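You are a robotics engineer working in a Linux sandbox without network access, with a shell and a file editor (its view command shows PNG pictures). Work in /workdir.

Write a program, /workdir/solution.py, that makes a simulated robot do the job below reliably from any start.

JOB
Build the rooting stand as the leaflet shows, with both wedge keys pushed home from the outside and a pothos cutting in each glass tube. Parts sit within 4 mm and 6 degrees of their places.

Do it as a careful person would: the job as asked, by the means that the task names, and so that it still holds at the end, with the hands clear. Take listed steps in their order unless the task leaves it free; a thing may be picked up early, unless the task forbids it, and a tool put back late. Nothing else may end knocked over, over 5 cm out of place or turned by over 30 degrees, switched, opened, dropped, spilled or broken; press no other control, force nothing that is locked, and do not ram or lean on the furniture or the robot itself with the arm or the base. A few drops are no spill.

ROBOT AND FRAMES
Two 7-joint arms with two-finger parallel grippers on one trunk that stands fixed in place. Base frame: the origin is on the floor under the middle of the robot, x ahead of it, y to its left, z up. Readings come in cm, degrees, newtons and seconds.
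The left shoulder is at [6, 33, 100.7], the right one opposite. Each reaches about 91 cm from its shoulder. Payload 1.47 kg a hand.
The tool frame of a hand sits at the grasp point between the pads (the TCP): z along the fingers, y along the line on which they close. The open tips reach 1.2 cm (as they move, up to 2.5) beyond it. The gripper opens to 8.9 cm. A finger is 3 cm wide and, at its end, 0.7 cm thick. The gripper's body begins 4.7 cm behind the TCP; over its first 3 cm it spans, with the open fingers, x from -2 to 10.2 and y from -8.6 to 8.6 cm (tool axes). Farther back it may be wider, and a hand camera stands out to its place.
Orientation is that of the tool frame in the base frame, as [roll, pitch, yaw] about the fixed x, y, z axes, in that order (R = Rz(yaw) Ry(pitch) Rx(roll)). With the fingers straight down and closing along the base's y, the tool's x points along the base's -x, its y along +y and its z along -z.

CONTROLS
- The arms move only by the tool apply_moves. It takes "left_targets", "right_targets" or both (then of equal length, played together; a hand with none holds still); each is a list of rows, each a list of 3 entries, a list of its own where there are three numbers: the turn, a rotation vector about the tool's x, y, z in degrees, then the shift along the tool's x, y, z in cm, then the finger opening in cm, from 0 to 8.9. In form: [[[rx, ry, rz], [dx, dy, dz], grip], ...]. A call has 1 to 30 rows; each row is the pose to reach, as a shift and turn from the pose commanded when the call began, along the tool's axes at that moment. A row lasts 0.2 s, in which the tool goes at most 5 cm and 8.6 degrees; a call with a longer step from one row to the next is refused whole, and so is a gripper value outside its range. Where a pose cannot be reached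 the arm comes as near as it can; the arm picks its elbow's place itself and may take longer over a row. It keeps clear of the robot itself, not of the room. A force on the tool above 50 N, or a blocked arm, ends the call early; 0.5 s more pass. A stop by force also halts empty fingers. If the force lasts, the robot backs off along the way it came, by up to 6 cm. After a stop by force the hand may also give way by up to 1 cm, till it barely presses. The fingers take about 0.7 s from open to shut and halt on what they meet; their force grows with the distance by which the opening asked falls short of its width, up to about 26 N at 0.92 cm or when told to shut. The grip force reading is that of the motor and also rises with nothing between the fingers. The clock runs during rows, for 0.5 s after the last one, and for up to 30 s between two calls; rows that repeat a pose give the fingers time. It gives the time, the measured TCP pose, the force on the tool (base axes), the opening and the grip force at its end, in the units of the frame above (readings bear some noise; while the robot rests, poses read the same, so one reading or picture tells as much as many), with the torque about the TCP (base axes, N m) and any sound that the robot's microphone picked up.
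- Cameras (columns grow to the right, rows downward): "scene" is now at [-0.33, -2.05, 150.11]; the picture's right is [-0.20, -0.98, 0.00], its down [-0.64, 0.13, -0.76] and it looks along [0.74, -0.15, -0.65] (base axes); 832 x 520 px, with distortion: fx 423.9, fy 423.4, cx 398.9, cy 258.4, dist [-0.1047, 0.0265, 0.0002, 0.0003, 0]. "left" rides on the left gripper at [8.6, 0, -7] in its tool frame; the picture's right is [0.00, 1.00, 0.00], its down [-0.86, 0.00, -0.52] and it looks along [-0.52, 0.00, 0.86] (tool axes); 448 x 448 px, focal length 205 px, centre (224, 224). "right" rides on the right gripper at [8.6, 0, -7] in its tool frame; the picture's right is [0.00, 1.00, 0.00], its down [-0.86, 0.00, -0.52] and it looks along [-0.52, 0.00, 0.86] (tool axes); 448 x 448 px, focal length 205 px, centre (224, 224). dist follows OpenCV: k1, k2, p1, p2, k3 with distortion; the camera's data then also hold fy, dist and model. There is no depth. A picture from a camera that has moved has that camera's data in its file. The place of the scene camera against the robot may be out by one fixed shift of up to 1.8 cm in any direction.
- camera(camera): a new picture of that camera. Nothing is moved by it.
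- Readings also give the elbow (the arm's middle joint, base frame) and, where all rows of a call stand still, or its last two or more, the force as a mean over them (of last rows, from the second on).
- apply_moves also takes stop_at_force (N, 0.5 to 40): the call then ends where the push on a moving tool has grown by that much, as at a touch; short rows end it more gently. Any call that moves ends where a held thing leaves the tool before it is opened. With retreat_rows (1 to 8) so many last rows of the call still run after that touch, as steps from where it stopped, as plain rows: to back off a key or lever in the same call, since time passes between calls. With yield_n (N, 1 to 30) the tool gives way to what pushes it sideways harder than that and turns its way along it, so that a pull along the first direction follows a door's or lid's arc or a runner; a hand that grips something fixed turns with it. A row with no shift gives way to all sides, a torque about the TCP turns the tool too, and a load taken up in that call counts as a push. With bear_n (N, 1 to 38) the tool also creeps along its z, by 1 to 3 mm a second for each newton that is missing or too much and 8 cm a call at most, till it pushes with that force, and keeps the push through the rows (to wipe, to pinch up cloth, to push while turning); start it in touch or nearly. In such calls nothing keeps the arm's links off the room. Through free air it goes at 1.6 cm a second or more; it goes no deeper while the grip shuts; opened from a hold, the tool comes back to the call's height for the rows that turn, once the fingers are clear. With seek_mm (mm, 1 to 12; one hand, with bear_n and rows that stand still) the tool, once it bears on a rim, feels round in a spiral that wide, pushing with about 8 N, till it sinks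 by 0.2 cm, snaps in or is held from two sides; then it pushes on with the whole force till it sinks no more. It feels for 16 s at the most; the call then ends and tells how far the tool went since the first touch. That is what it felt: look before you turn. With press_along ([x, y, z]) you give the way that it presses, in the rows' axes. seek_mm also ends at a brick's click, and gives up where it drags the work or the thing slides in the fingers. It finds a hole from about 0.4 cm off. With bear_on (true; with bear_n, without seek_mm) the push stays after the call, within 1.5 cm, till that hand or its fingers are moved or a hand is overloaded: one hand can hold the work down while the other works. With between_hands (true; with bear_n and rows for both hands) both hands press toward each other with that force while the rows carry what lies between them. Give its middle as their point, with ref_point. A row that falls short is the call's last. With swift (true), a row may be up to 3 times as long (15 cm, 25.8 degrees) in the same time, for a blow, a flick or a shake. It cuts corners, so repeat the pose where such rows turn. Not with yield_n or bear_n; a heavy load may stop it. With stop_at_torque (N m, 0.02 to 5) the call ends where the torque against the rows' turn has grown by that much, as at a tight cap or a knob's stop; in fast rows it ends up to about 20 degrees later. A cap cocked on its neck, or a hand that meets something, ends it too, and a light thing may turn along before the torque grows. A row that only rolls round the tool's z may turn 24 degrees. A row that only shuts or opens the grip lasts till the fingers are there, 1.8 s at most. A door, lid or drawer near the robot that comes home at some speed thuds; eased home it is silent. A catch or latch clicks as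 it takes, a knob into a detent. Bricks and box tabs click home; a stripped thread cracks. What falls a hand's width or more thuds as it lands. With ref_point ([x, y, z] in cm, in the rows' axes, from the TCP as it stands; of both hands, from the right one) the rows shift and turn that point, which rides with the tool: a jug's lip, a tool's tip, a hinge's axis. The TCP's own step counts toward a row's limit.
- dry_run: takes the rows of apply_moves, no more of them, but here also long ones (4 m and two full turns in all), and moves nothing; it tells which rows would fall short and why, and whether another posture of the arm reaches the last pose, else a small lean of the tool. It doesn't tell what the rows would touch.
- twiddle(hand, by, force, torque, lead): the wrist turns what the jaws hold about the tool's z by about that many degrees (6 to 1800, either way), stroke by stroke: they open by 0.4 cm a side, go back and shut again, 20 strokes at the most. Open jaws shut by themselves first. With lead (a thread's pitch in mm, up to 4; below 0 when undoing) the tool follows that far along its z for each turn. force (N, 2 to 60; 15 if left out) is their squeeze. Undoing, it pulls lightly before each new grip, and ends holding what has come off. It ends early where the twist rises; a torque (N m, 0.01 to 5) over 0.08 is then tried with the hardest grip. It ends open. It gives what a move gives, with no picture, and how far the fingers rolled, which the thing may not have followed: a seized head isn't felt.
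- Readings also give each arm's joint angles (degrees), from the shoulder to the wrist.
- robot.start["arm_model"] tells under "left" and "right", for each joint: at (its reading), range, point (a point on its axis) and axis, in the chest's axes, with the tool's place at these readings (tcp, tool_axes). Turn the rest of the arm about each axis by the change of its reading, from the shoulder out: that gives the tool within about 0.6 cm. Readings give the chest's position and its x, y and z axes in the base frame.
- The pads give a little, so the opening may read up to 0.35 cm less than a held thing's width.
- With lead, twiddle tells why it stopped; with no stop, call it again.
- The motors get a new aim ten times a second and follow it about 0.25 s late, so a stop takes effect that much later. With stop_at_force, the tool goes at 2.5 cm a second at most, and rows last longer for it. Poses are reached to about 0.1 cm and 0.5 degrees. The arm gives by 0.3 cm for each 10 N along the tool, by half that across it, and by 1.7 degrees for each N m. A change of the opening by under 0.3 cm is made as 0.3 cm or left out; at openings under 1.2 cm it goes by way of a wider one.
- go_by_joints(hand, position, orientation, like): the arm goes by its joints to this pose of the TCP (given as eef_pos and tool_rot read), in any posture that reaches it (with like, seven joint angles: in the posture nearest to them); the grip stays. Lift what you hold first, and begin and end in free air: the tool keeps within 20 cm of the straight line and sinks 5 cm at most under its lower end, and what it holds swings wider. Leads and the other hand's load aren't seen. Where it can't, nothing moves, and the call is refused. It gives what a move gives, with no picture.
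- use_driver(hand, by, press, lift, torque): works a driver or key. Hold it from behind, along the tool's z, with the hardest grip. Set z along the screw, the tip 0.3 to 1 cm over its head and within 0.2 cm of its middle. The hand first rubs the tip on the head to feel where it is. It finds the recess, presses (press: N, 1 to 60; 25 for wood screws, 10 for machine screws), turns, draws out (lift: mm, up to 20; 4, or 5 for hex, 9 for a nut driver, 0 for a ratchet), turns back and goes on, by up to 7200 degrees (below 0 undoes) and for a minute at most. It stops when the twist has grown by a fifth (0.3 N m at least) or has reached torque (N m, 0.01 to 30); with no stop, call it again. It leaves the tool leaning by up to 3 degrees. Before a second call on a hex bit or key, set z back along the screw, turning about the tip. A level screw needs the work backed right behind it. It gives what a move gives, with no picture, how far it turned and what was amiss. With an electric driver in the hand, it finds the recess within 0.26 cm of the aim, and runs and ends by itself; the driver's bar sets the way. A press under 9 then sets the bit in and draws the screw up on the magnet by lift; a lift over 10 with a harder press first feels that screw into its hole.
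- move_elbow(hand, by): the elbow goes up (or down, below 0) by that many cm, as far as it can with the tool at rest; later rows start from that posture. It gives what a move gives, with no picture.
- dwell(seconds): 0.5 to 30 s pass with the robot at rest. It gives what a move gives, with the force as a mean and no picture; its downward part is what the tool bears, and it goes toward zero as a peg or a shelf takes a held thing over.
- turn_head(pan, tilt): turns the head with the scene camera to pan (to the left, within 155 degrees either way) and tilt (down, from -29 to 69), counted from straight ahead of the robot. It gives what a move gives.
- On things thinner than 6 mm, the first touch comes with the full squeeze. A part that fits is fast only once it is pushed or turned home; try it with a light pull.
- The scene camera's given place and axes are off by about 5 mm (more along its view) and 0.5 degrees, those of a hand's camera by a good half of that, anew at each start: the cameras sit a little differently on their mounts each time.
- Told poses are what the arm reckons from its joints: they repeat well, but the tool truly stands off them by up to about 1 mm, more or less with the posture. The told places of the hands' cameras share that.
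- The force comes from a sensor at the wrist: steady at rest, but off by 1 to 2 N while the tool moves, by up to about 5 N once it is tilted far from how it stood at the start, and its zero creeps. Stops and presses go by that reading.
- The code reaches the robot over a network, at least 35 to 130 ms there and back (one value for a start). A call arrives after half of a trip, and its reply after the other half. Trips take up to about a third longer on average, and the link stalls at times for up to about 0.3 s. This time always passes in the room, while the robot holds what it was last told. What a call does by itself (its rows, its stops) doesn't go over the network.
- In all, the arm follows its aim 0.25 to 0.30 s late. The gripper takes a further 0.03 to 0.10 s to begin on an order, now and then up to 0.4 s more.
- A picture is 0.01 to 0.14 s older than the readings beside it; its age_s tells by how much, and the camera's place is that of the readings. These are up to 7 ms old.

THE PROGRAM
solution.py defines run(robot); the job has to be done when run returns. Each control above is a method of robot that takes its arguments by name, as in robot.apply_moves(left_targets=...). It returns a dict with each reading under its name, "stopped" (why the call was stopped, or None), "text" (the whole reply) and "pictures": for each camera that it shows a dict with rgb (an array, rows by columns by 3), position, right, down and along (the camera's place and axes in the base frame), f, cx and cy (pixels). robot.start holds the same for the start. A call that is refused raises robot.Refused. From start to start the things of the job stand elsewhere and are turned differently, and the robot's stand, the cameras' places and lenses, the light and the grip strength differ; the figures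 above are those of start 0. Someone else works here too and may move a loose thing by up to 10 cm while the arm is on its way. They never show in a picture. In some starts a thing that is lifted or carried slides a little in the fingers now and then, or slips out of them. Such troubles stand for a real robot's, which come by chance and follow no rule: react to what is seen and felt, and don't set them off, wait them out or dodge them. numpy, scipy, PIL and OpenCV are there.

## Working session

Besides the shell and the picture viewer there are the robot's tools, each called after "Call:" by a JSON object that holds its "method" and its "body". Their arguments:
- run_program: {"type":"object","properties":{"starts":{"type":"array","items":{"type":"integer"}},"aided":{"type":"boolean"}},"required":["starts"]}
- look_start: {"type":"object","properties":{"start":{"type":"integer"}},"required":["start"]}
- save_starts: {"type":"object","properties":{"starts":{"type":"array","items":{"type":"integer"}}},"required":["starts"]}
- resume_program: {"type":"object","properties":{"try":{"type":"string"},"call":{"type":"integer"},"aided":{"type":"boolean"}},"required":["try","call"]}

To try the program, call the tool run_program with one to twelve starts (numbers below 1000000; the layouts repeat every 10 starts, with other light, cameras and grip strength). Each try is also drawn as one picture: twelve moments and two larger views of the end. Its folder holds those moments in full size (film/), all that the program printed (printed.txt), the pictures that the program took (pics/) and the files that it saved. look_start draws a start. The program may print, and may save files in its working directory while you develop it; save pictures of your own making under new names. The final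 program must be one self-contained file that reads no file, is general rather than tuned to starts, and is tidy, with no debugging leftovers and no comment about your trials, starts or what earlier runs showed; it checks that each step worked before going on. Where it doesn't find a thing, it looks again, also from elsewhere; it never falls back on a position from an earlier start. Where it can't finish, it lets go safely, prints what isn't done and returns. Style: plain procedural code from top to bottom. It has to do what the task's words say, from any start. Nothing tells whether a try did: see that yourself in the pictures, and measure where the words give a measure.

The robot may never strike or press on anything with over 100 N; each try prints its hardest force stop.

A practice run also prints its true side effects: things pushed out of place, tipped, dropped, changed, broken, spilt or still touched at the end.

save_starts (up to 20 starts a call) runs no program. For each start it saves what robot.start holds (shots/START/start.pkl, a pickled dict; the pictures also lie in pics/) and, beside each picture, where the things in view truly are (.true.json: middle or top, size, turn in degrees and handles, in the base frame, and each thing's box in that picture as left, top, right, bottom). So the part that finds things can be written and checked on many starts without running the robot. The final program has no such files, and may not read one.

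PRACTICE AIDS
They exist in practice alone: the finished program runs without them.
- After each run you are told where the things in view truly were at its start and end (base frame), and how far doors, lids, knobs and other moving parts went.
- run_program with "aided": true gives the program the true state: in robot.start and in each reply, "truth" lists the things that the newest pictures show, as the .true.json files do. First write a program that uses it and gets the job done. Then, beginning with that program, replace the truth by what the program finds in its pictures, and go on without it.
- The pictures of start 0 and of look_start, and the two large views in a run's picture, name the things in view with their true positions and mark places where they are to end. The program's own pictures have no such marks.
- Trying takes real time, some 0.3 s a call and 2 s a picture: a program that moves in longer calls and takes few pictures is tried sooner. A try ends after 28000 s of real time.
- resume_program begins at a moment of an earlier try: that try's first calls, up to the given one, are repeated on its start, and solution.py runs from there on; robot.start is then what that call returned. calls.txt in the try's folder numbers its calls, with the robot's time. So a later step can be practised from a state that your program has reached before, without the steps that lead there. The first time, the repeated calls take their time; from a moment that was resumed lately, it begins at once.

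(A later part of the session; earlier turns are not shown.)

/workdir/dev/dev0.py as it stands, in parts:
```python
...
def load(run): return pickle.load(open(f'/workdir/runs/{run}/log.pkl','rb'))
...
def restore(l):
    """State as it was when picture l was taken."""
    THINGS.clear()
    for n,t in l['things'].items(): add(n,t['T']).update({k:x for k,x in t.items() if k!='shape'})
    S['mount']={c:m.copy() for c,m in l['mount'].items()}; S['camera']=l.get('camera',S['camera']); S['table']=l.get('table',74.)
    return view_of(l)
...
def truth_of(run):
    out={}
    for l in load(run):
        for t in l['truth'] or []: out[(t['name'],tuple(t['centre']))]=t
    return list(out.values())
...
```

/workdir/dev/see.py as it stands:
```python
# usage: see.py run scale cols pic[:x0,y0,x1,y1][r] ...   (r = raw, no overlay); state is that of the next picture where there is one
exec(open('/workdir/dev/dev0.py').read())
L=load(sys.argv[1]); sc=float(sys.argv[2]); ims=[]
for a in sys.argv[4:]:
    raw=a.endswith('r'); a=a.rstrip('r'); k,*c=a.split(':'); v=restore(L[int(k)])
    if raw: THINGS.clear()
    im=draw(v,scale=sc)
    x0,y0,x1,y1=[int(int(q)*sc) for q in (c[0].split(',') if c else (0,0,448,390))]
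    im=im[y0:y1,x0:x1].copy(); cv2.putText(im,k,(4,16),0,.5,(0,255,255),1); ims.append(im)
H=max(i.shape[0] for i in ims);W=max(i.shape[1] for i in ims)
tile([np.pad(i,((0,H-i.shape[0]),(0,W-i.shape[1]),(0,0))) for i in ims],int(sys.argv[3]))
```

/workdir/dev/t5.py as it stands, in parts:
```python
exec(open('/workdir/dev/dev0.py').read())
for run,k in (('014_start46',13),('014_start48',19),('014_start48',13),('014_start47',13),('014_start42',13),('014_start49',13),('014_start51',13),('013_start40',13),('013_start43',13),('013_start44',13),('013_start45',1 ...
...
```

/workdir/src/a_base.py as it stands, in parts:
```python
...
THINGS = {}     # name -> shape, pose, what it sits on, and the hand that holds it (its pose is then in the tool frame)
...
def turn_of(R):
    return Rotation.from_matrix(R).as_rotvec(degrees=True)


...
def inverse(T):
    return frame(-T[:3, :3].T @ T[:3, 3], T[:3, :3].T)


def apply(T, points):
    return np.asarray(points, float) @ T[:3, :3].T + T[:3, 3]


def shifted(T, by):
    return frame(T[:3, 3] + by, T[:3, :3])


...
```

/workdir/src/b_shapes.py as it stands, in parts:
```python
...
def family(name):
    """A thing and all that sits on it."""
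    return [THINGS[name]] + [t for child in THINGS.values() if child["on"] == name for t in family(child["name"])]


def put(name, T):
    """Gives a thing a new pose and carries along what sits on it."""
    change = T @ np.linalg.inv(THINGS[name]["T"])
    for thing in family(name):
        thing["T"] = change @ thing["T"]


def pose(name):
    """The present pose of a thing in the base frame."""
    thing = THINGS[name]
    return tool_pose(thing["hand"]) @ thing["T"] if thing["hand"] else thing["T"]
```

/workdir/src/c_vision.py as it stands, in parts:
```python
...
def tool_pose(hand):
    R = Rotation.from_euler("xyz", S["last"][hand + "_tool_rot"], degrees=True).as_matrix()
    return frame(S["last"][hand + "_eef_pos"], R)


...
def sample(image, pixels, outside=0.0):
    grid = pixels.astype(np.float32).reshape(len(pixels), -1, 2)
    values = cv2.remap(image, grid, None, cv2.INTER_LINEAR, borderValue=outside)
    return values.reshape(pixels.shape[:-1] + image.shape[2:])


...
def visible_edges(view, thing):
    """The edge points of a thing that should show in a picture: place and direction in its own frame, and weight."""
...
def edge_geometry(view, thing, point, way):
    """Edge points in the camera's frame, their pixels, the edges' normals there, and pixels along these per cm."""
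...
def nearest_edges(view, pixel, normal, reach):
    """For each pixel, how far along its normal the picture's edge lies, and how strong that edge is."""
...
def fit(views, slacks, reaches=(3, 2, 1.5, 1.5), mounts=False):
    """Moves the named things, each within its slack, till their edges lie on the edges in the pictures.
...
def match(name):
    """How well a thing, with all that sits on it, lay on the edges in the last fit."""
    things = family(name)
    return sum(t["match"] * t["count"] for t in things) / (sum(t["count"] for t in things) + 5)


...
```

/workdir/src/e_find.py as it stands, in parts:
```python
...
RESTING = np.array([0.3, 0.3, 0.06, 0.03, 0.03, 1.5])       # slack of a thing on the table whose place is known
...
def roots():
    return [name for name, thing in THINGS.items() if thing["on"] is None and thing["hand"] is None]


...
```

```bash
cd /workdir && cat > dev/t6.py <<'EOF'
# held-slide discrimination: prior is wrongly high by s
exec(open('/workdir/dev/dev0.py').read())
import glob
def scores(v,name):
    t=THINGS[name]; p,w,tr=visible_edges(v,t)
    if len(p)<3: return np.zeros(4)
    l,px,nn,sl=edge_geometry(v,t,p,w); o,c=nearest_edges(v,px,nn,1.5)
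    prof=sample(v['image'],px[:,None]+np.array([-1.5,1.5])[:,None]*nn[:,None])
    ab=np.linalg.norm(prof[:,0]-prof[:,1],axis=1)/1.73
    n=len(p)+5; near=np.exp(-(o/.6)**2)
    return np.array([((abs(o)<.7)&(c>2)).sum()/n,(near*np.clip(c/15,0,1)).sum()/n,(near*np.clip(ab/25,0,1)).sum()/n,(near*np.sqrt(np.clip(ab/60,0,1))).sum()/n])
res=[]
kinds=sys.argv[1].split(',')
for run in sys.argv[2:]:
    L=load(run)
    for i,l in enumerate(L[:-1]):
        h=[n for n,t in l['things'].items() if t['hand']==l['cam']]
        if not h or h[0].split()[0] not in kinds: continue
        n=h[0]; v=restore(l); th=THINGS[n]; T0=th['T'].copy(); down=-tool_pose(th['hand'])[2,:3]; across=abs(T0[1,:3])>.7
        fit([v],{n:np.r_[np.where(across,.06,.1),np.where(across,.3,.15)]},(3,2,1.5,1.5)); T1=th['T'].copy(); s0=scores(v,n)
        row=[]
        for s in (-2.3,-1.5,-.8,.8,1.5,2.3):
            th['T']=shifted(T1,s*down); fit([v],{n:np.r_[np.where(across,.06,.15),np.where(across,1.,.15)]},(4,3,2,1.5))
            moved=np.linalg.norm(apply(th['T'],th['pivot'])-apply(T1,th['pivot']))
            row.append(scores(v,n)*(moved>.4))
        r=np.max(row,0)/s0; res.append(r); print(run[-2:],l['name'],n,s0,r)
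res=np.array(res); print('mean',res.mean(0),'90%',np.percentile(res,90,0),'max',res.max(0))
EOF
python3 dev/t6.py upright 013_start40 013_start41 013_start43 013_start44 013_start45 014_start47 014_start49 014_start51 014_start54 014_start42 | tail -45
```

```text
40 020 upright 1 [0.78 0.58 0.59 0.52] [0.92 0.95 0.95 0.96]
40 021 upright 1 [0.68 0.45 0.46 0.41] [1.   0.99 1.01 0.92]
40 025 upright 2 [0.86 0.69 0.68 0.62] [0.84 0.78 0.8  0.82]
40 026 upright 2 [0.87 0.56 0.58 0.46] [0.8  0.75 0.73 0.76]
41 015 upright 1 [0.88 0.63 0.65 0.55] [0.64 0.63 0.61 0.65]
41 016 upright 1 [0.73 0.52 0.5  0.42] [1.03 0.93 0.9  0.92]
41 020 upright 2 [0.79 0.65 0.64 0.58] [0.93 0.78 0.76 0.78]
41 021 upright 2 [0.86 0.6  0.57 0.45] [0.8  0.74 0.74 0.78]
43 020 upright 1 [0.52 0.29 0.29 0.26] [1.33 1.62 1.68 1.69]
43 021 upright 1 [0.66 0.43 0.47 0.39] [1.07 1.22 1.16 1.16]
43 025 upright 2 [0.65 0.47 0.47 0.46] [0.95 0.95 0.94 0.96]
43 026 upright 2 [0.8  0.53 0.55 0.44] [0.79 0.84 0.83 0.84]
44 015 upright 1 [0.72 0.54 0.57 0.52] [0.98 1.03 0.98 0.98]
44 016 upright 1 [0.74 0.55 0.54 0.46] [0.75 0.87 0.9  0.83]
44 020 upright 2 [0.86 0.64 0.64 0.59] [0.86 0.87 0.79 0.81]
44 021 upright 2 [0.84 0.54 0.53 0.45] [0.87 0.73 0.69 0.7 ]
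45 020 upright 1 [0.82 0.61 0.61 0.56] [0.88 0.89 0.88 0.88]
45 021 upright 1 [0.68 0.51 0.5  0.45] [1.03 0.97 0.99 0.94]
45 025 upright 2 [0.83 0.67 0.66 0.58] [0.88 0.84 0.81 0.85]
45 026 upright 2 [0.9  0.62 0.59 0.47] [0.87 0.85 0.8  0.87]
47 015 upright 1 [0.84 0.61 0.64 0.58] [0.85 0.76 0.75 0.76]
47 016 upright 1 [0.68 0.48 0.52 0.45] [1.   0.97 0.96 0.95]
47 020 upright 2 [0.81 0.65 0.64 0.59] [0.81 0.75 0.75 0.77]
47 021 upright 2 [0.84 0.59 0.63 0.51] [0.85 0.79 0.78 0.82]
49 020 upright 1 [0.8  0.65 0.63 0.55] [0.82 0.87 0.86 0.87]
49 021 upright 1 [0.74 0.51 0.47 0.44] [0.89 0.93 0.97 0.85]
49 025 upright 2 [0.72 0.62 0.56 0.52] [0.93 0.78 0.81 0.86]
49 026 upright 2 [0.82 0.6  0.54 0.43] [0.83 0.8  0.81 0.84]
51 015 upright 1 [0.62 0.46 0.49 0.43] [0.97 0.91 0.94 0.96]
51 016 upright 1 [0.71 0.48 0.52 0.47] [0.95 0.83 0.88 0.84]
51 020 upright 2 [0.74 0.56 0.56 0.53] [0.84 0.85 0.85 0.88]
51 021 upright 2 [0.73 0.42 0.46 0.36] [0.89 0.87 0.85 0.88]
54 015 upright 1 [0.73 0.57 0.58 0.54] [0.73 0.78 0.75 0.79]
54 016 upright 1 [0.73 0.51 0.52 0.46] [0.86 0.75 0.76 0.76]
54 020 upright 2 [0.51 0.28 0.26 0.25] [1.54 1.8  1.92 1.92]
54 023 upright 2 [0.75 0.6  0.59 0.54] [0.9  0.88 0.9  0.87]
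54 024 upright 2 [0.75 0.52 0.51 0.42] [0.86 0.76 0.76 0.76]
42 020 upright 1 [0.63 0.5  0.57 0.49] [1.13 1.12 1.06 1.08]
42 021 upright 1 [0.38 0.19 0.24 0.22] [1.27 1.39 1.29 1.27]
mean [0.93 0.92 0.91 0.92] 90% [1.09 1.14 1.08 1.09] max [1.54 1.8  1.92 1.92]
```

```bash
cd /workdir && cat > dev/t6.py <<'EOF'
# held-slide discrimination: reference = previous held picture
exec(open('/workdir/dev/dev0.py').read())
import glob
def scores(v,name):
    t=THINGS[name]; p,w,tr=visible_edges(v,t)
    if len(p)<3: return np.zeros(4)+1e-3
    l,px,nn,sl=edge_geometry(v,t,p,w); o,c=nearest_edges(v,px,nn,1.5)
    prof=sample(v['image'],px[:,None]+np.array([-1.5,1.5])[:,None]*nn[:,None])
    ab=np.linalg.norm(prof[:,0]-prof[:,1],axis=1)/1.73
    n=len(p)+5; near=np.exp(-(o/.6)**2)
    return np.array([((abs(o)<.7)&(c>2)).sum()/n,(near*np.clip(c/40,0,1)).sum()/n,(near*np.clip(ab/80,0,1)).sum()/n,(near*np.clip(ab/80,0,1)).sum()/30])
res=[]
kinds=sys.argv[1].split(',')
for run in sys.argv[2:]:
    L=load(run); last=None
    for i,l in enumerate(L[:-1]):
        h=[n for n,t in l['things'].items() if t['hand']==l['cam']]
        if not h or h[0].split()[0] not in kinds: last=None; continue
        n=h[0]; v=restore(l); th=THINGS[n]; down=-tool_pose(th['hand'])[2,:3]; across=abs(th['T'][1,:3])>.7
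        if last is None:
            fit([v],{n:np.r_[np.where(across,.04,.06),np.where(across,.15,.15)]},(2,2,1.5,1.5)); last=th['T'].copy(); continue
        th['T']=last; lock=np.r_[np.where(across,.003,.15),np.where(across,1.,.01)]
        fit([v],{n:lock},(3,2,1.5,1.5)); T1=th['T'].copy(); s0=scores(v,n); d=inverse(last)@T1
        row=[]
        for s in (-2.3,-1.5,-.8,.8,1.5,2.3):
            th['T']=shifted(T1,s*down); fit([v],{n:lock},(4,3,2,1.5))
            moved=np.linalg.norm(apply(th['T'],th['pivot'])-apply(T1,th['pivot']))
            row.append(scores(v,n)*(moved>.4))
        r=np.max(row,0)/s0; res.append(r); print(run[-2:],l['name'],n,s0,r,apply(d,th['pivot'])-th['pivot'],turn_of(d[:3,:3]))
res=np.array(res); print('mean',res.mean(0),'90%',np.percentile(res,90,0),'max',res.max(0))
EOF
python3 dev/t6.py upright 013_start40 013_start41 013_start43 013_start44 013_start45 014_start47 014_start49 014_start51 014_start54 | tail -22; for k in tube cutting key; do python3 dev/t6.py $k 013_start40 013_start43 014_start47 014_start49 | tail -6; done
```

```text
40 021 upright 1 [0.76 0.31 0.32 0.53] [0.79 0.63 0.58 0.58] [0.   0.   0.06] [0.7 0.  0. ]
40 026 upright 2 [0.84 0.28 0.22 0.61] [0.82 0.83 0.84 0.92] [-0.    0.02 -0.02] [-0.09  0.   -0.  ]
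41 016 upright 1 [0.78 0.32 0.3  0.5 ] [0.87 0.64 0.56 0.56] [0.   0.01 0.07] [ 0.4  0.  -0. ]
41 021 upright 2 [0.86 0.31 0.22 0.58] [0.76 0.77 0.79 0.93] [ 0.    0.03 -0.02] [-0.16 -0.    0.  ]
43 021 upright 1 [0.52 0.14 0.15 0.23] [0.98 1.13 1.12 0.94] [-0.    0.03 -0.15] [ 0.04 -0.   -0.  ]
43 026 upright 2 [0.38 0.11 0.08 0.19] [1.08 1.14 1.11 1.49] [ 0.    0.04 -0.05] [-0.25  0.   -0.  ]
44 016 upright 1 [0.78 0.45 0.39 0.54] [0.66 0.37 0.37 0.35] [ 0.   -0.    0.02] [ 0.93  0.   -0.  ]
44 021 upright 2 [0.84 0.33 0.26 0.66] [0.87 0.76 0.66 0.78] [-0.    0.02 -0.03] [-0.15  0.   -0.  ]
45 021 upright 1 [0.7  0.32 0.33 0.55] [0.91 0.56 0.52 0.52] [-0.    0.02 -0.01] [0.34 0.   0.  ]
45 026 upright 2 [0.87 0.36 0.25 0.72] [0.83 0.89 0.9  1.  ] [-0.    0.02 -0.02] [-0.08  0.   -0.  ]
47 016 upright 1 [0.82 0.33 0.35 0.59] [0.8  0.72 0.76 0.74] [-0.   -0.01  0.07] [ 0.16 -0.    0.  ]
47 021 upright 2 [0.85 0.33 0.29 0.81] [0.77 0.72 0.74 0.82] [ 0.    0.02 -0.01] [-0.07 -0.    0.  ]
49 021 upright 1 [0.74 0.32 0.3  0.5 ] [0.95 0.87 0.84 0.84] [0.   0.01 0.03] [0.39 0.   0.  ]
49 026 upright 2 [0.82 0.39 0.23 0.65] [0.8  0.75 0.84 0.91] [ 0.   -0.02  0.02] [ 0.12  0.   -0.  ]
51 016 upright 1 [0.73 0.24 0.27 0.44] [0.9  0.92 0.96 0.98] [ 0.   -0.01  0.02] [-0.  0.  0.]
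51 021 upright 2 [0.75 0.21 0.18 0.51] [0.83 0.86 0.88 0.97] [ 0.   -0.03  0.03] [ 0.19 -0.    0.  ]
54 016 upright 1 [0.74 0.35 0.36 0.56] [0.79 0.42 0.46 0.48] [0.   0.02 0.05] [0.54 0.   0.  ]
54 024 upright 2 [0.77 0.3  0.24 0.65] [0.83 0.75 0.71 0.82] [-0.    0.01 -0.01] [-0.02 -0.   -0.  ]
mean [0.85 0.76 0.76 0.81] 90% [0.96 0.99 1.01 0.99] max [1.08 1.14 1.12 1.49]
47 071 tube 4 [0.81 0.17 0.18 0.41] [0.93 0.71 0.73 0.73] [-0.    0.    0.05] [-0.   -0.02  0.  ]
49 060 tube 1 [0.85 0.18 0.18 0.4 ] [0.65 0.57 0.56 0.56] [ 0.    0.   -0.04] [ 0.   -0.05  0.  ]
49 065 tube 2 [0.87 0.2  0.18 0.41] [0.83 0.61 0.59 0.59] [ 0.   -0.   -0.01] [ 0.   -0.08 -0.  ]
49 070 tube 3 [0.85 0.2  0.18 0.4 ] [0.77 0.59 0.56 0.56] [-0.    0.   -0.01] [ 0.   -0.08  0.  ]
49 075 tube 4 [0.87 0.17 0.15 0.34] [0.76 0.61 0.61 0.61] [ 0.   -0.   -0.02] [ 0.   -0.12 -0.  ]
mean [0.88 0.81 0.81 0.82] 90% [1.08 1.37 1.36 1.38] max [1.16 1.71 1.74 1.74]
47 091 cutting 4 [0.68 0.28 0.3  0.25] [0.82 0.46 0.39 0.39] [ 0.02  0.   -0.14] [ 0.   -0.33  0.  ]
49 080 cutting 1 [0.69 0.26 0.25 0.13] [0.73 0.64 0.57 0.5 ] [ 0.03  0.   -0.06] [ 0.   -0.21  0.  ]
49 085 cutting 2 [0.7  0.34 0.35 0.27] [0.63 0.42 0.38 0.41] [ 0.02 -0.   -0.07] [-0.   -0.21 -0.  ]
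49 090 cutting 3 [0.68 0.3  0.34 0.21] [0.9  0.5  0.43 0.48] [ 0.01 -0.   -0.06] [ 0.   -0.36 -0.  ]
49 095 cutting 4 [0.64 0.23 0.27 0.19] [0.86 0.53 0.43 0.43] [-0.01  0.   -0.07] [ 0.   -0.16  0.  ]
mean [0.86 0.64 0.52 0.53] 90% [0.98 0.94 0.73 0.73] max [1.18 1.3  0.89 1.11]
49 041 key 2 [0.7  0.26 0.2  0.4 ] [0.65 0.64 0.76 0.76] [ 0.14  0.   -0.14] [ 0.   -0.07 -0.  ]
49 046 key 2 [0.86 0.44 0.56 0.83] [0.83 0.96 0.96 1.01] [-0.03 -0.    0.01] [-0.    0.08  0.  ]
49 047 key 2 [0.82 0.55 0.65 0.96] [0.93 0.99 1.   1.05] [-0.01 -0.    0.11] [-0.    0.24  0.  ]
49 053 key 1 [0.69 0.29 0.27 0.54] [0.79 0.71 0.72 0.72] [ 0.1   0.   -0.04] [ 0.    0.05 -0.  ]
49 054 key 1 [0.63 0.44 0.38 0.55] [0.98 0.68 0.76 0.88] [-0.05 -0.    0.03] [-0.   -0.49  0.  ]
mean [0.88 0.76 0.8  0.87] 90% [1.09 0.98 1.06 1.16] max [1.43 1.1  1.2  1.2 ]
```

```bash
cd /workdir && grep -h "held long rail" runs/01[34]*/dbg.txt | sed -E 's/\[([0-9.]+ [0-9.]+ [0-9.]+)[^]]*\]/\1/' | cut -c1-100 | head -30; echo; grep -h "held tube" runs/01[34]*/dbg.txt | awk '{print $(NF-5),$(NF-4),$(NF-3),$(NF-2),$(NF-1),$NF}' | tr -d '[]' | python3 -c "
import sys,numpy as np
a=np.loadtxt(sys.stdin);print('tube',len(a),a.mean(0).round(2),a.std(0).round(2),abs(a).max(0))"; for k in cutting key "wide rail"; do grep -h "held $k" runs/01[34]*/dbg.txt | awk '{print $(NF-5),$(NF-4),$(NF-3),$(NF-2),$(NF-1),$NF}' | tr -d '[]' | python3 -c "
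import sys,numpy as np
a=np.loadtxt(sys.stdin);print('$k',len(a),a.mean(0).round(2),a.std(0).round(2),abs(a).max(0))"; done;  grep -h -E "tap (tube|cutting)" runs/01[34]*/dbg.txt | awk '{print $2,$4,$5,$6}' | sort | uniq -c
```

```text
   held long rail 0.94 0.86 0.84 141 [-0.01 -0.01 -0.04] [-0.01 0.13 -0.01]
   held long rail 0.92 0.84 0.82 139 [-0.01 0.00 -0.03] [0.00 0.09 0.01]
   held long rail 0.97 0.91 0.89 246 [-0.04 -0.02 0.01] [-0.02 0.05 -0.12]
   held long rail 0.95 0.89 0.87 246 [-0.00 0.00 0.00] [0.01 0.02 -0.01]
   held long rail 0.93 0.85 0.83 121 [0.03 -0.02 -0.03] [0.00 0.16 0.01]
   held long rail 0.92 0.82 0.80 121 [0.01 -0.01 0.00] [0.01 0.02 -0.02]
   held long rail 0.96 0.89 0.87 237 [-0.00 -0.05 -0.02] [-0.03 0.07 -0.13]
   held long rail 0.93 0.86 0.84 236 [0.00 0.00 0.01] [0.01 0.05 -0.00]
   held long rail 0.92 0.84 0.49 111 [-0.16 -0.02 -0.03] [-0.03 0.03 -0.05]
   held long rail 0.92 0.84 0.83 114 [-0.00 -0.01 0.01] [0.00 -0.07 -0.06]
   held long rail 0.93 0.87 0.85 242 [-0.03 0.17 -0.02] [0.02 0.07 -0.04]
   held long rail 0.94 0.87 0.85 244 [0.00 0.00 0.00] [0.04 0.06 -0.00]
   held long rail 0.94 0.86 0.84 128 [0.00 -0.04 0.01] [0.01 0.06 0.18]
   held long rail 0.95 0.87 0.85 129 [-0.00 0.00 -0.01] [0.01 0.01 0.03]
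   held long rail 0.92 0.86 0.84 241 [-0.00 0.00 0.01] [-0.00 -0.01 0.11]
   held long rail 0.93 0.86 0.84 241 [0.00 0.00 0.00] [0.03 0.03 -0.00]
   held long rail 0.94 0.88 0.85 140 [-0.01 -0.03 -0.03] [0.00 -0.06 0.13]
   held long rail 0.94 0.86 0.84 137 [0.00 -0.00 -0.01] [0.00 -0.02 0.03]
   held long rail 0.94 0.88 0.86 248 [-0.00 0.00 -0.02] [-0.02 0.03 -0.03]
   held long rail 0.96 0.90 0.88 250 [-0.00 -0.00 0.00] [0.02 0.04 -0.00]
   held long rail 0.93 0.85 0.83 135 [0.02 0.01 -0.06] [-0.01 -0.02 -0.12]
   held long rail 0.93 0.85 0.82 135 [0.00 -0.00 0.00] [0.00 -0.00 -0.01]
   held long rail 0.93 0.85 0.83 114 [-0.02 -0.02 -0.02] [-0.01 0.11 -0.03]
   held long rail 0.90 0.81 0.79 115 [-0.01 -0.00 -0.02] [-0.00 0.03 -0.05]
   held long rail 0.94 0.86 0.84 137 [0.01 -0.02 -0.02] [0.01 0.10 0.03]
   held long rail 0.94 0.86 0.84 140 [-0.00 0.00 -0.03] [-0.00 0.08 -0.02]
   held long rail 0.95 0.89 0.87 247 [-0.01 -0.02 -0.02] [0.00 -0.03 0.00]
   held long rail 0.94 0.88 0.86 252 [-0.00 0.00 0.00] [0.04 0.01 -0.01]
   held long rail 0.94 0.86 0.84 128 [0.01 0.11 -0.08] [-0.01 0.09 -0.21]
   held long rail 0.93 0.85 0.83 124 [-0.01 0.01 -0.03] [0.01 0.06 -0.02]

tube 56 [ 0.   -0.01  0.    0.02 -0.03  0.  ] [0.03 0.03 0.04 0.08 0.2  0.  ] [0.11 0.13 0.09 0.23 0.95 0.  ]
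cutting 56 [ 0.04 -0.01 -0.08 -0.   -0.01  0.  ] [0.04 0.03 0.07 0.01 0.01 0.  ] [0.12 0.12 0.21 0.02 0.02 0.  ]
key 39 [ 0.05  0.01 -0.05  0.   -0.02 -0.01] [0.11 0.05 0.08 0.01 0.97 0.03] [0.36 0.19 0.24 0.02 2.45 0.08]
wide rail 33 [-0.01  0.   -0.02  0.    0.01 -0.01] [0.01 0.04 0.07 0.02 0.03 0.06] [0.04 0.17 0.4  0.05 0.08 0.18]
     28 cutting 1.2 (0, 0)
     28 cutting 5.6 (0, 0)
     28 tube 11.45 (0, 0)
      1 tube 5.87 (-1, 0)
      1 tube 5.87 (0, -1)
     28 tube 5.87 (0, 0)
      1 tube 5.87 (0, 1)
      1 tube 5.87 (1, 0)
```

```bash
cd /workdir && grep -E "held (wide|long|upright|key)" runs/013_start43/dbg.txt | cut -c1-130; python3 - <<'EOF'
import pickle,glob,numpy as np
np.set_printoptions(precision=2,suppress=True)
for d in sorted(glob.glob('/workdir/runs/01[34]*')):
    L=pickle.load(open(d+'/log.pkl','rb')); print(d[-2:],L[-1]['mount']['left'],L[-1]['mount']['right'],round(L[-1]['table'],2))
EOF
python3 dev/see.py 013_start43 3 3 19:110,150,340,390 20:110,150,340,390 21:110,150,340,390
```

```text
   held wide rail [0.94 0.87 0.34 0.17 0.21 0.07 0.06 0.09] 265 [0.00 0.17 0.01] [0.05 0.08 -0.15]
   held wide rail [0.95 0.89 0.87 0.13 0.22 0.12 0.05 0.06] 270 [0.00 -0.00 0.00] [0.02 0.02 -0.01]
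   held long rail [0.92 0.84 0.49 0.24 0.20 0.22 0.13 0.13] 111 [-0.16 -0.02 -0.03] [-0.03 0.03 -0.05]
   held long rail [0.92 0.84 0.83 0.21 0.22 -0.00 0.13 0.12] 114 [-0.00 -0.01 0.01] [0.00 -0.07 -0.06]
   held upright 1 [0.60 0.53 0.47 0.40 0.35 0.35 0.20 0.31] 29 [-0.17 -0.01 -0.05] [-0.02 -0.08 -0.01]
   held upright 1 [0.66 0.55 0.58 0.53 0.24 0.20 0.19 0.21] 27 [-0.01 0.04 0.02] [0.02 -0.00 0.01]
   held upright 2 [0.71 0.64 0.46 0.49 0.31 0.28 0.38 0.30] 49 [-0.16 0.04 -0.02] [-0.05 -0.13 -0.02]
   held upright 2 [0.78 0.67 0.60 0.45 0.29 0.29 0.47 0.42] 48 [-0.01 -0.00 -0.00] [-0.03 -0.03 0.00]
   held wide rail [0.94 0.88 0.86 0.22 0.21 0.13 0.09 0.09] 265 [-0.02 0.17 -0.03] [0.02 0.08 -0.11]
   held wide rail [0.95 0.89 0.87 0.23 0.20 0.11 0.04 0.09] 263 [-0.01 0.00 0.01] [0.02 -0.03 -0.02]
   held long rail [0.93 0.87 0.85 0.23 0.22 0.19 0.12 0.04] 242 [-0.03 0.17 -0.02] [0.02 0.07 -0.04]
   held long rail [0.94 0.87 0.85 0.25 0.25 0.11 0.07 0.07] 244 [0.00 0.00 0.00] [0.04 0.06 -0.00]
   held key 2 [0.64 0.54 0.54 0.27 0.30 0.20 0.18 0.11] 57 [0.17 0.17 -0.16] [0.02 0.01 -0.08]
   held key 2 [0.59 0.49 0.54 0.32 0.28 0.22 0.15 0.14] 58 [-0.01 0.01 0.01] [0.02 0.01 -0.04]
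   held key 2 [0.78 0.70 0.37 0.30 0.17 0.30 0.18 0.10] 60 [-0.04 0.12 0.04] [0.01 0.01 -0.04]
   held key 2 [0.52 0.57 0.58 0.12 0.20 0.15 0.03 0.12] 26 [-0.21 -0.00 -0.05] [-0.00 2.45 0.02]
   held key 1 [0.69 0.76 0.49 0.33 0.18 0.18 0.13 0.18] 55 [0.12 0.19 -0.03] [0.01 -2.30 -0.06]
   held key 1 [0.69 0.60 0.30 0.19 0.22 0.10 0.18 0.22] 23 [0.01 0.02 -0.03] [0.02 0.00 -0.02]
40 [-0.01 -0.25 -0.43 -0.09  0.07 -0.04] [ 0.55 -0.07 -0.08 -0.23  0.11 -0.06] 73.97
41 [ 0.05  0.12  0.61 -0.02 -0.03  0.23] [ 0.26 -0.04  0.07  0.03  0.18  0.41] 73.99
43 [-0.2   0.25  0.33  0.07 -0.43  0.2 ] [-0.11 -0.09 -0.15 -0.24  0.    0.13] 74.0
44 [-0.11  0.29  0.28  0.2  -0.16  0.39] [-0.17 -0.18  0.01 -0.31  0.    0.02] 73.96
45 [ 0.03 -0.01  0.09 -0.07  0.06  0.13] [-0.21 -0.47 -0.06  0.03  0.19  0.28] 74.01
42 [-0.08  0.15 -0.18  0.19  0.21 -0.22] [ 0.05  0.05  0.45 -0.37 -0.42  0.09] 73.73
46 [-0.08  0.43  0.7  -0.01 -0.1   0.15] [ 0.15  0.1   0.41  0.2  -0.21  0.  ] 74.11
47 [ 0.28 -0.11 -0.24 -0.16  0.13 -0.22] [ 0.18 -0.04 -0.32  0.1   0.11 -0.09] 74.13
48 [ 0.07  0.1   0.61  0.09  0.01 -0.07] [-0.07 -0.08  0.06 -0.12  0.14  0.08] 73.87
49 [-0.52 -0.14 -0.12  0.23  0.01  0.14] [ 0.29 -0.08  0.01  0.3  -0.29  0.14] 73.97
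51 [-0.42  0.03  0.06  0.06  0.05 -0.1 ] [ 0.22 -0.02 -0.31  0.2  -0.12  0.03] 73.93
54 [-0.28  0.13 -0.04  0.11 -0.04  0.11] [ 0.05 -0.24 -0.31 -0.37 -0.08  0.17] 74.0
```

View /workdir/view/m.png

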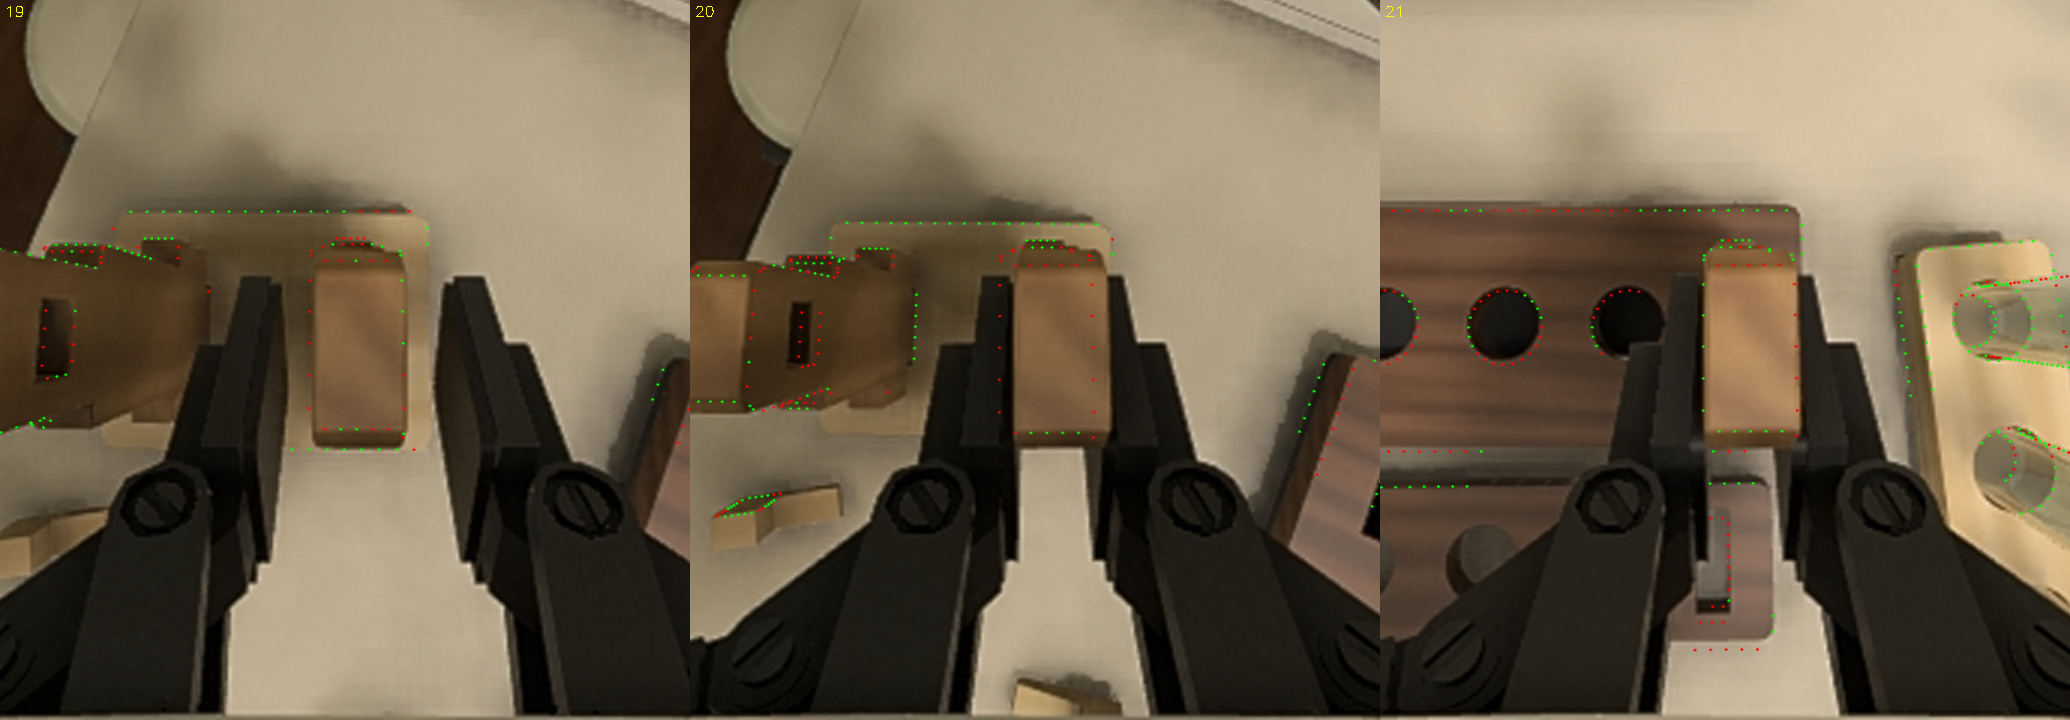

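```bash
cd /workdir && cat > dev/t7.py <<'EOF'
exec(open('/workdir/dev/dev0.py').read())
import collections
R=collections.defaultdict(list)
for run in sys.argv[1:]:
    L=load(run)
    for i,l in enumerate(L[8:],8):
        h=[n for n,t in l['things'].items() if t['hand']==l['cam']]
        if not h or l['read'][l['cam']+'_eef_pos'][2]>84 or 'tube' in h[0]: continue
        v=restore(l); tr=truth_of(run) if 0 else l['truth']
        for n in roots():
            b=pose(n); fit([v],{n:RESTING},(4,3,2,1.5)); c=sum(t['count'] for t in family(n)); m=match(n); d=np.linalg.norm(pose(n)[:3,3]-b[:3,3]); put(n,b)
            if c>=15:
                R[n.rstrip(' 12')].append(m)
                if m<0.5 or d>.6: print(run[-2:],l['name'],h[0],'|',n,c,'%.2f d %.2f'%(m,d))
for n,a in R.items(): print(n,len(a),np.percentile(a,[0,5,25,50]))
EOF
python3 dev/t7.py 013_start4{0,1,3,4,5} 014_start{46,47,48,49,51,54,42} | tail -50
```

```text
41 031 long rail | cutting holder 55 0.48 d 0.06
43 011 wide rail | base 121 0.36 d 0.10
43 040 key 2 | block 30 0.40 d 0.28
45 015 long rail | base 18 0.39 d 0.03
46 010 wide rail | base 55 0.50 d 0.18
46 016 long rail | base 207 0.16 d 0.16
51 025 wide rail | base 79 0.36 d 0.14
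51 030 long rail | cutting holder 61 0.33 d 0.05
51 036 key 2 | cutting holder 17 0.32 d 0.04
42 010 wide rail | base 72 0.39 d 0.27
base 65 [0.16 0.39 0.58 0.67]
wide rail 11 [0.93 0.93 0.94 0.95]
block 23 [0.4  0.52 0.67 0.81]
key 24 [0.66 0.77 0.82 0.85]
long rail 7 [0.89 0.9  0.94 0.94]
tube holder 10 [0.62 0.66 0.74 0.77]
cutting holder 8 [0.32 0.32 0.45 0.53]
```

```bash
cd /workdir && ls && ls src dev runs | head -100 && wc -l src/* && cat dev/build.sh && cat src/a_base.py src/b_shapes.py
```

```text
__pycache__
dev
pics
runs
shots
solution.py
src
start0
view
dev:
build.sh
dev0.py
events.py
explore_lib.py
g.sh
kin.py
lay.py
mont.py
r.py
rect.py
see.py
t1.py
t2.py
t3.py
t4.py
t5.py
t6.py
t7.py
t_survey.py
tr.py

runs:
002_start10
003_start10
004_start10
005_start20
005_start21
005_start22
006_start21
006_start22
006_start23
006_start24
006_start25
006_start26
006_start28
006_start29
007_start31
008_start31
009_start32
010_start32
011_start32
012_start32
013_start40
013_start41
013_start43
013_start44
013_start45
014_start42
014_start46
014_start47
014_start48
014_start49
014_start51
014_start54

src:
a_base.py
b_shapes.py
c_vision.py
d_motion.py
e_find.py
f_handle.py
g_job.py
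z_debug.py
   89 src/a_base.py
  123 src/b_shapes.py
  301 src/c_vision.py
  172 src/d_motion.py
  122 src/e_find.py
  243 src/f_handle.py
  248 src/g_job.py
   50 src/z_debug.py
 1348 total
#!/bin/sh
# usage: dev/build.sh [job file]   (debug build)
cd /workdir && cat src/a_base.py src/b_shapes.py src/c_vision.py src/d_motion.py src/e_find.py src/f_handle.py ${@:-src/g_job.py} src/z_debug.py > solution.py && python3 -m py_compile solution.py
"""Builds the rooting stand: uprights, two rails, wedge keys, glass tubes and cuttings.

Lengths are in cm and angles in degrees. Poses are 4 x 4 matrices in the base frame.
"""
from itertools import product

import cv2
import numpy as np
from scipy.optimize import least_squares
from scipy.spatial.transform import Rotation

UP = np.array([0.0, 0.0, 1.0])
HANDS = ("left", "right")
FULL_OPEN = 8.9

S = {}          # the robot, its last readings and what has been learnt about the cameras
THINGS = {}     # name -> shape, pose, what it sits on, and the hand that holds it (its pose is then in the tool frame)


class Trouble(Exception):
    """A step did not go as planned."""


# ---------------------------------------------------------------- poses

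def turn(vector):
    return cv2.Rodrigues(np.radians(np.asarray(vector, float)))[0]


def turn_of(R):
    return Rotation.from_matrix(R).as_rotvec(degrees=True)


def frame(p=(0, 0, 0), R=None):
    T = np.eye(4)
    T[:3, 3] = p
    if R is not None:
        T[:3, :3] = R
    return T


def flat(x, y, z, yaw):
    return frame((x, y, z), turn((0, 0, yaw)))


def inverse(T):
    return frame(-T[:3, :3].T @ T[:3, 3], T[:3, :3].T)


def apply(T, points):
    return np.asarray(points, float) @ T[:3, :3].T + T[:3, 3]


def shifted(T, by):
    return frame(T[:3, 3] + by, T[:3, :3])


def nudged(T, step, about=(0, 0, 0)):
    """T after a shift and a turn (six numbers) in its own axes, round a point of its own."""
    R, about = turn(step[3:]), np.asarray(about, float)
    return T @ frame(step[:3] + about - R @ about, R)


def unit(v):
    v = np.asarray(v, float)
    return v / (np.linalg.norm(v, axis=-1, keepdims=True) + 1e-12)


def wrap(angle, period=360.0):
    return (angle + period / 2) % period - period / 2


def heading(v):
    return float(np.degrees(np.arctan2(v[1], v[0])))


def along(T, towards):
    """The heading of a thing's length, taken the way that is nearer to a heading."""
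    return towards + wrap(heading(T[:3, 0]) - towards, 180)


def angle_between(a, b):
    return float(np.degrees(np.arccos(np.clip(unit(a) @ unit(b), -1, 1))))


def tool_axes(azimuth, tilt):
    """Fingers down, then swung out towards the azimuth by the tilt, with the camera on the upper side."""
    return turn((0, 0, azimuth)) @ turn((0, -tilt, 0)) @ np.diag([1.0, -1.0, -1.0])


# ---------------------------------------------------------------- shapes
# Every shape is a set of prisms. Points along their edges are what is matched to the pictures.

CELL = 0.04


def rectangle(half_x, half_y, x=0.0, y=0.0):
    return np.array([(-half_x, -half_y), (half_x, -half_y), (half_x, half_y), (-half_x, half_y)]) + (x, y)


def circle(radius, x=0.0):
    a = np.linspace(0, 2 * np.pi, 24, endpoint=False)
    return radius * np.c_[np.cos(a), np.sin(a)] + (x, 0)


def ring_samples(ring, spacing, corner):
    """Points on a closed line with its direction there; lines of many corners are circles."""
    after, before = np.roll(ring, -1, 0), np.roll(ring, 1, 0)
    if len(ring) >= 24:
        return ring, unit(after - before)
    points, ways = [], []
    for a, b in zip(ring, after):
        length = np.linalg.norm(b - a)
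        margin = min(corner, 0.35 * length) / length
        count = max(2, round(length / spacing))
        points += [a + (b - a) * t for t in np.linspace(margin, 1 - margin, count)]
        ways += [unit(b - a)] * count
    return np.array(points), np.array(ways)


def prism(outline, holes, z0, z1, axes=np.eye(3), spacing=0.6, corner=0.6, ribs=False, blind=False):
    """An outline (anticlockwise) with holes, drawn out from z0 to z1 along the last of the axes.

    An edge point holds its place, its direction, the normals of its two faces and the way to its twin
    on the other side of the prism.
    """
    rows = []
    for ring, inner in [(outline, False)] + [(h[::-1], True) for h in holes]:
        points, ways = ring_samples(ring, spacing * (0.7 if inner else 1), 0.22 if inner else corner)
        for z, face in ((z1, UP), (z0, -UP))[:1 if inner and blind else 2]:
            twin = face * (z0 - z1) * (not (inner and blind))
            rows += [np.r_[p, z, w, 0, face, w[1], -w[0], 0, twin] for p, w in zip(points, ways)]
        for a, b, c in zip(np.roll(ring, 1, 0), ring, np.roll(ring, -1, 0)):
            u, v = unit(b - a), unit(c - b)
            if ribs and u[0] * v[1] - u[1] * v[0] > 0.5:
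                rows += [np.r_[b, z, UP, u[1], -u[0], 0, v[1], -v[0], 0, 0, 0, 0] for z in np.linspace(z0, z1, 7)[1:-1]]
    low, high = np.min(outline, 0), np.max(outline, 0)
    mask = np.zeros(np.ceil((high - low) / CELL).astype(int)[::-1] + 1, np.uint8)
    for ring, value in [(outline, 1)] + [(h, 0) for h in holes]:
        cv2.fillPoly(mask, [np.round((ring - low) / CELL).astype(np.int32)], value)
    return dict(edges=np.array(rows).reshape(-1, 5, 3) @ axes.T, axes=axes, mask=mask,
                low=np.r_[low, z0], high=np.r_[high, z1])


def shape(*prisms, barrel=None, clear=False, level=None, rings=()):
    """A barrel (radius, z0, z1) is a round side, whose outline depends on the eye. Clear things hide nothing.

    Rings (radius, z) mark room that the thing takes up beyond its prisms.
    """
    edges = np.vstack([p["edges"] for p in prisms])
    points = np.vstack([edges[:, 0]] + [np.c_[circle(r)[::2], np.full(12, z)] for r, z in rings])
    return dict(prisms=() if clear else prisms, edges=edges, points=points, low=points.min(0), high=points.max(0),
                barrel=barrel, level=level or points[:, 2].max())


def board(length, width, thickness, slot, blind=False):
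    holes = [circle(1.42, x) for x in HOLES] + [rectangle(0.65, slot / 2, x) for x in (-SLOT, SLOT)]
    return shape(prism(rectangle(length / 2, width / 2), holes, 0, thickness, blind=blind))


HOLES = np.array([-7.2, -2.4, 2.4, 7.2])        # along the base and the rails
SLOT = 11.2
RACK_HOLES = np.array([-8.1, -2.7, 2.7, 8.1])   # along the two holders
BASE_TOP, RAIL = 2.4, 1.27
TENON, WIDE_STEP, LONG_STEP, UPRIGHT_TOP = 1.5, 5.0, 10.58, 14.88
KEY_HEAD, KEY_TOP = 0.42, 2.4                   # where the head begins along the key, and its height
TUBE_TOP = 13.5
CORK, PLUG, STEM = 1.62, 1.2, 5.6               # the cork's cap above its seat, its plug and the stem below

STEPS = [(1.28, 0), (1.28, TENON), (2.6, TENON), (2.6, WIDE_STEP), (1.78, WIDE_STEP), (1.78, LONG_STEP - 0.15),
         (1.63, LONG_STEP), (1.28, LONG_STEP), (1.28, UPRIGHT_TOP - 0.45), (1.04, UPRIGHT_TOP)]
SHAPES = {
    "base": board(28.0, 9.2, BASE_TOP, 2.7, blind=True),
    "wide rail": board(27.0, 5.6, RAIL, 3.7),
    "long rail": board(31.2, 4.6, RAIL, 2.7),
    "upright": shape(prism(np.array(STEPS + [(-y, z) for y, z in STEPS[::-1]]), [rectangle(0.66, 0.55, 0, 12.15)],
                           -0.59, 0.59, np.array([[0, 0, 1.0], [1, 0, 0], [0, 1, 0]]), 0.45, 0.25, ribs=True)),
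    "key": shape(prism(np.array([(-2, 0), (2, 0), (2, KEY_TOP), (KEY_HEAD, KEY_TOP), (KEY_HEAD, 0.78), (-2, 0.54)]), [],
                       -0.58, 0.58, np.array([[1.0, 0, 0], [0, 0, -1], [0, 1, 0]]), 0.25, 0.2, ribs=True), level=0.5),
    "block": shape(prism(rectangle(5.5, 4.0), [rectangle(0.73, 1.43, x) for x in (-2.8, 2.8)], 0, 1.8, blind=True)),
    "tube holder": shape(prism(rectangle(11.0, 2.6), [circle(1.48, x) for x in RACK_HOLES], 0, 3.0, blind=True)),
    "cutting holder": shape(prism(rectangle(11.6, 2.6), [], 6.6, 7.4), prism(rectangle(11.6, 2.6), [], 0, 0.8)),
    "tube": shape(prism(circle(1.345), [circle(1.03)], TUBE_TOP - 0.05, TUBE_TOP, blind=True), prism(circle(1.06), [], 0, 0.2),
                  barrel=(1.32, 2.0, TUBE_TOP - 0.5), clear=True, rings=[(1.3, z) for z in range(1, 13)]),
    "cutting": shape(prism(circle(1.6), [], 0, CORK), barrel=(1.6, 0.3, CORK - 0.3),
                     rings=[(0.4, -STEM), (1.0, -PLUG), (1.0, 3), (1.8, 4), (1.8, 5), (1.7, 6), (1.5, 7.6)]),
}


def add(name, T, on=None):
    """Enters a thing; its name is that of its shape, with a number behind it where there are several."""
    THINGS[name] = dict(name=name, shape=SHAPES[name.rstrip(" 1234")], T=T, on=on, hand=None, match=0.0, count=0)
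    return THINGS[name]


def family(name):
    """A thing and all that sits on it."""
    return [THINGS[name]] + [t for child in THINGS.values() if child["on"] == name for t in family(child["name"])]


def put(name, T):
    """Gives a thing a new pose and carries along what sits on it."""
    change = T @ np.linalg.inv(THINGS[name]["T"])
    for thing in family(name):
        thing["T"] = change @ thing["T"]


def pose(name):
    """The present pose of a thing in the base frame."""
    thing = THINGS[name]
    return tool_pose(thing["hand"]) @ thing["T"] if thing["hand"] else thing["T"]
```

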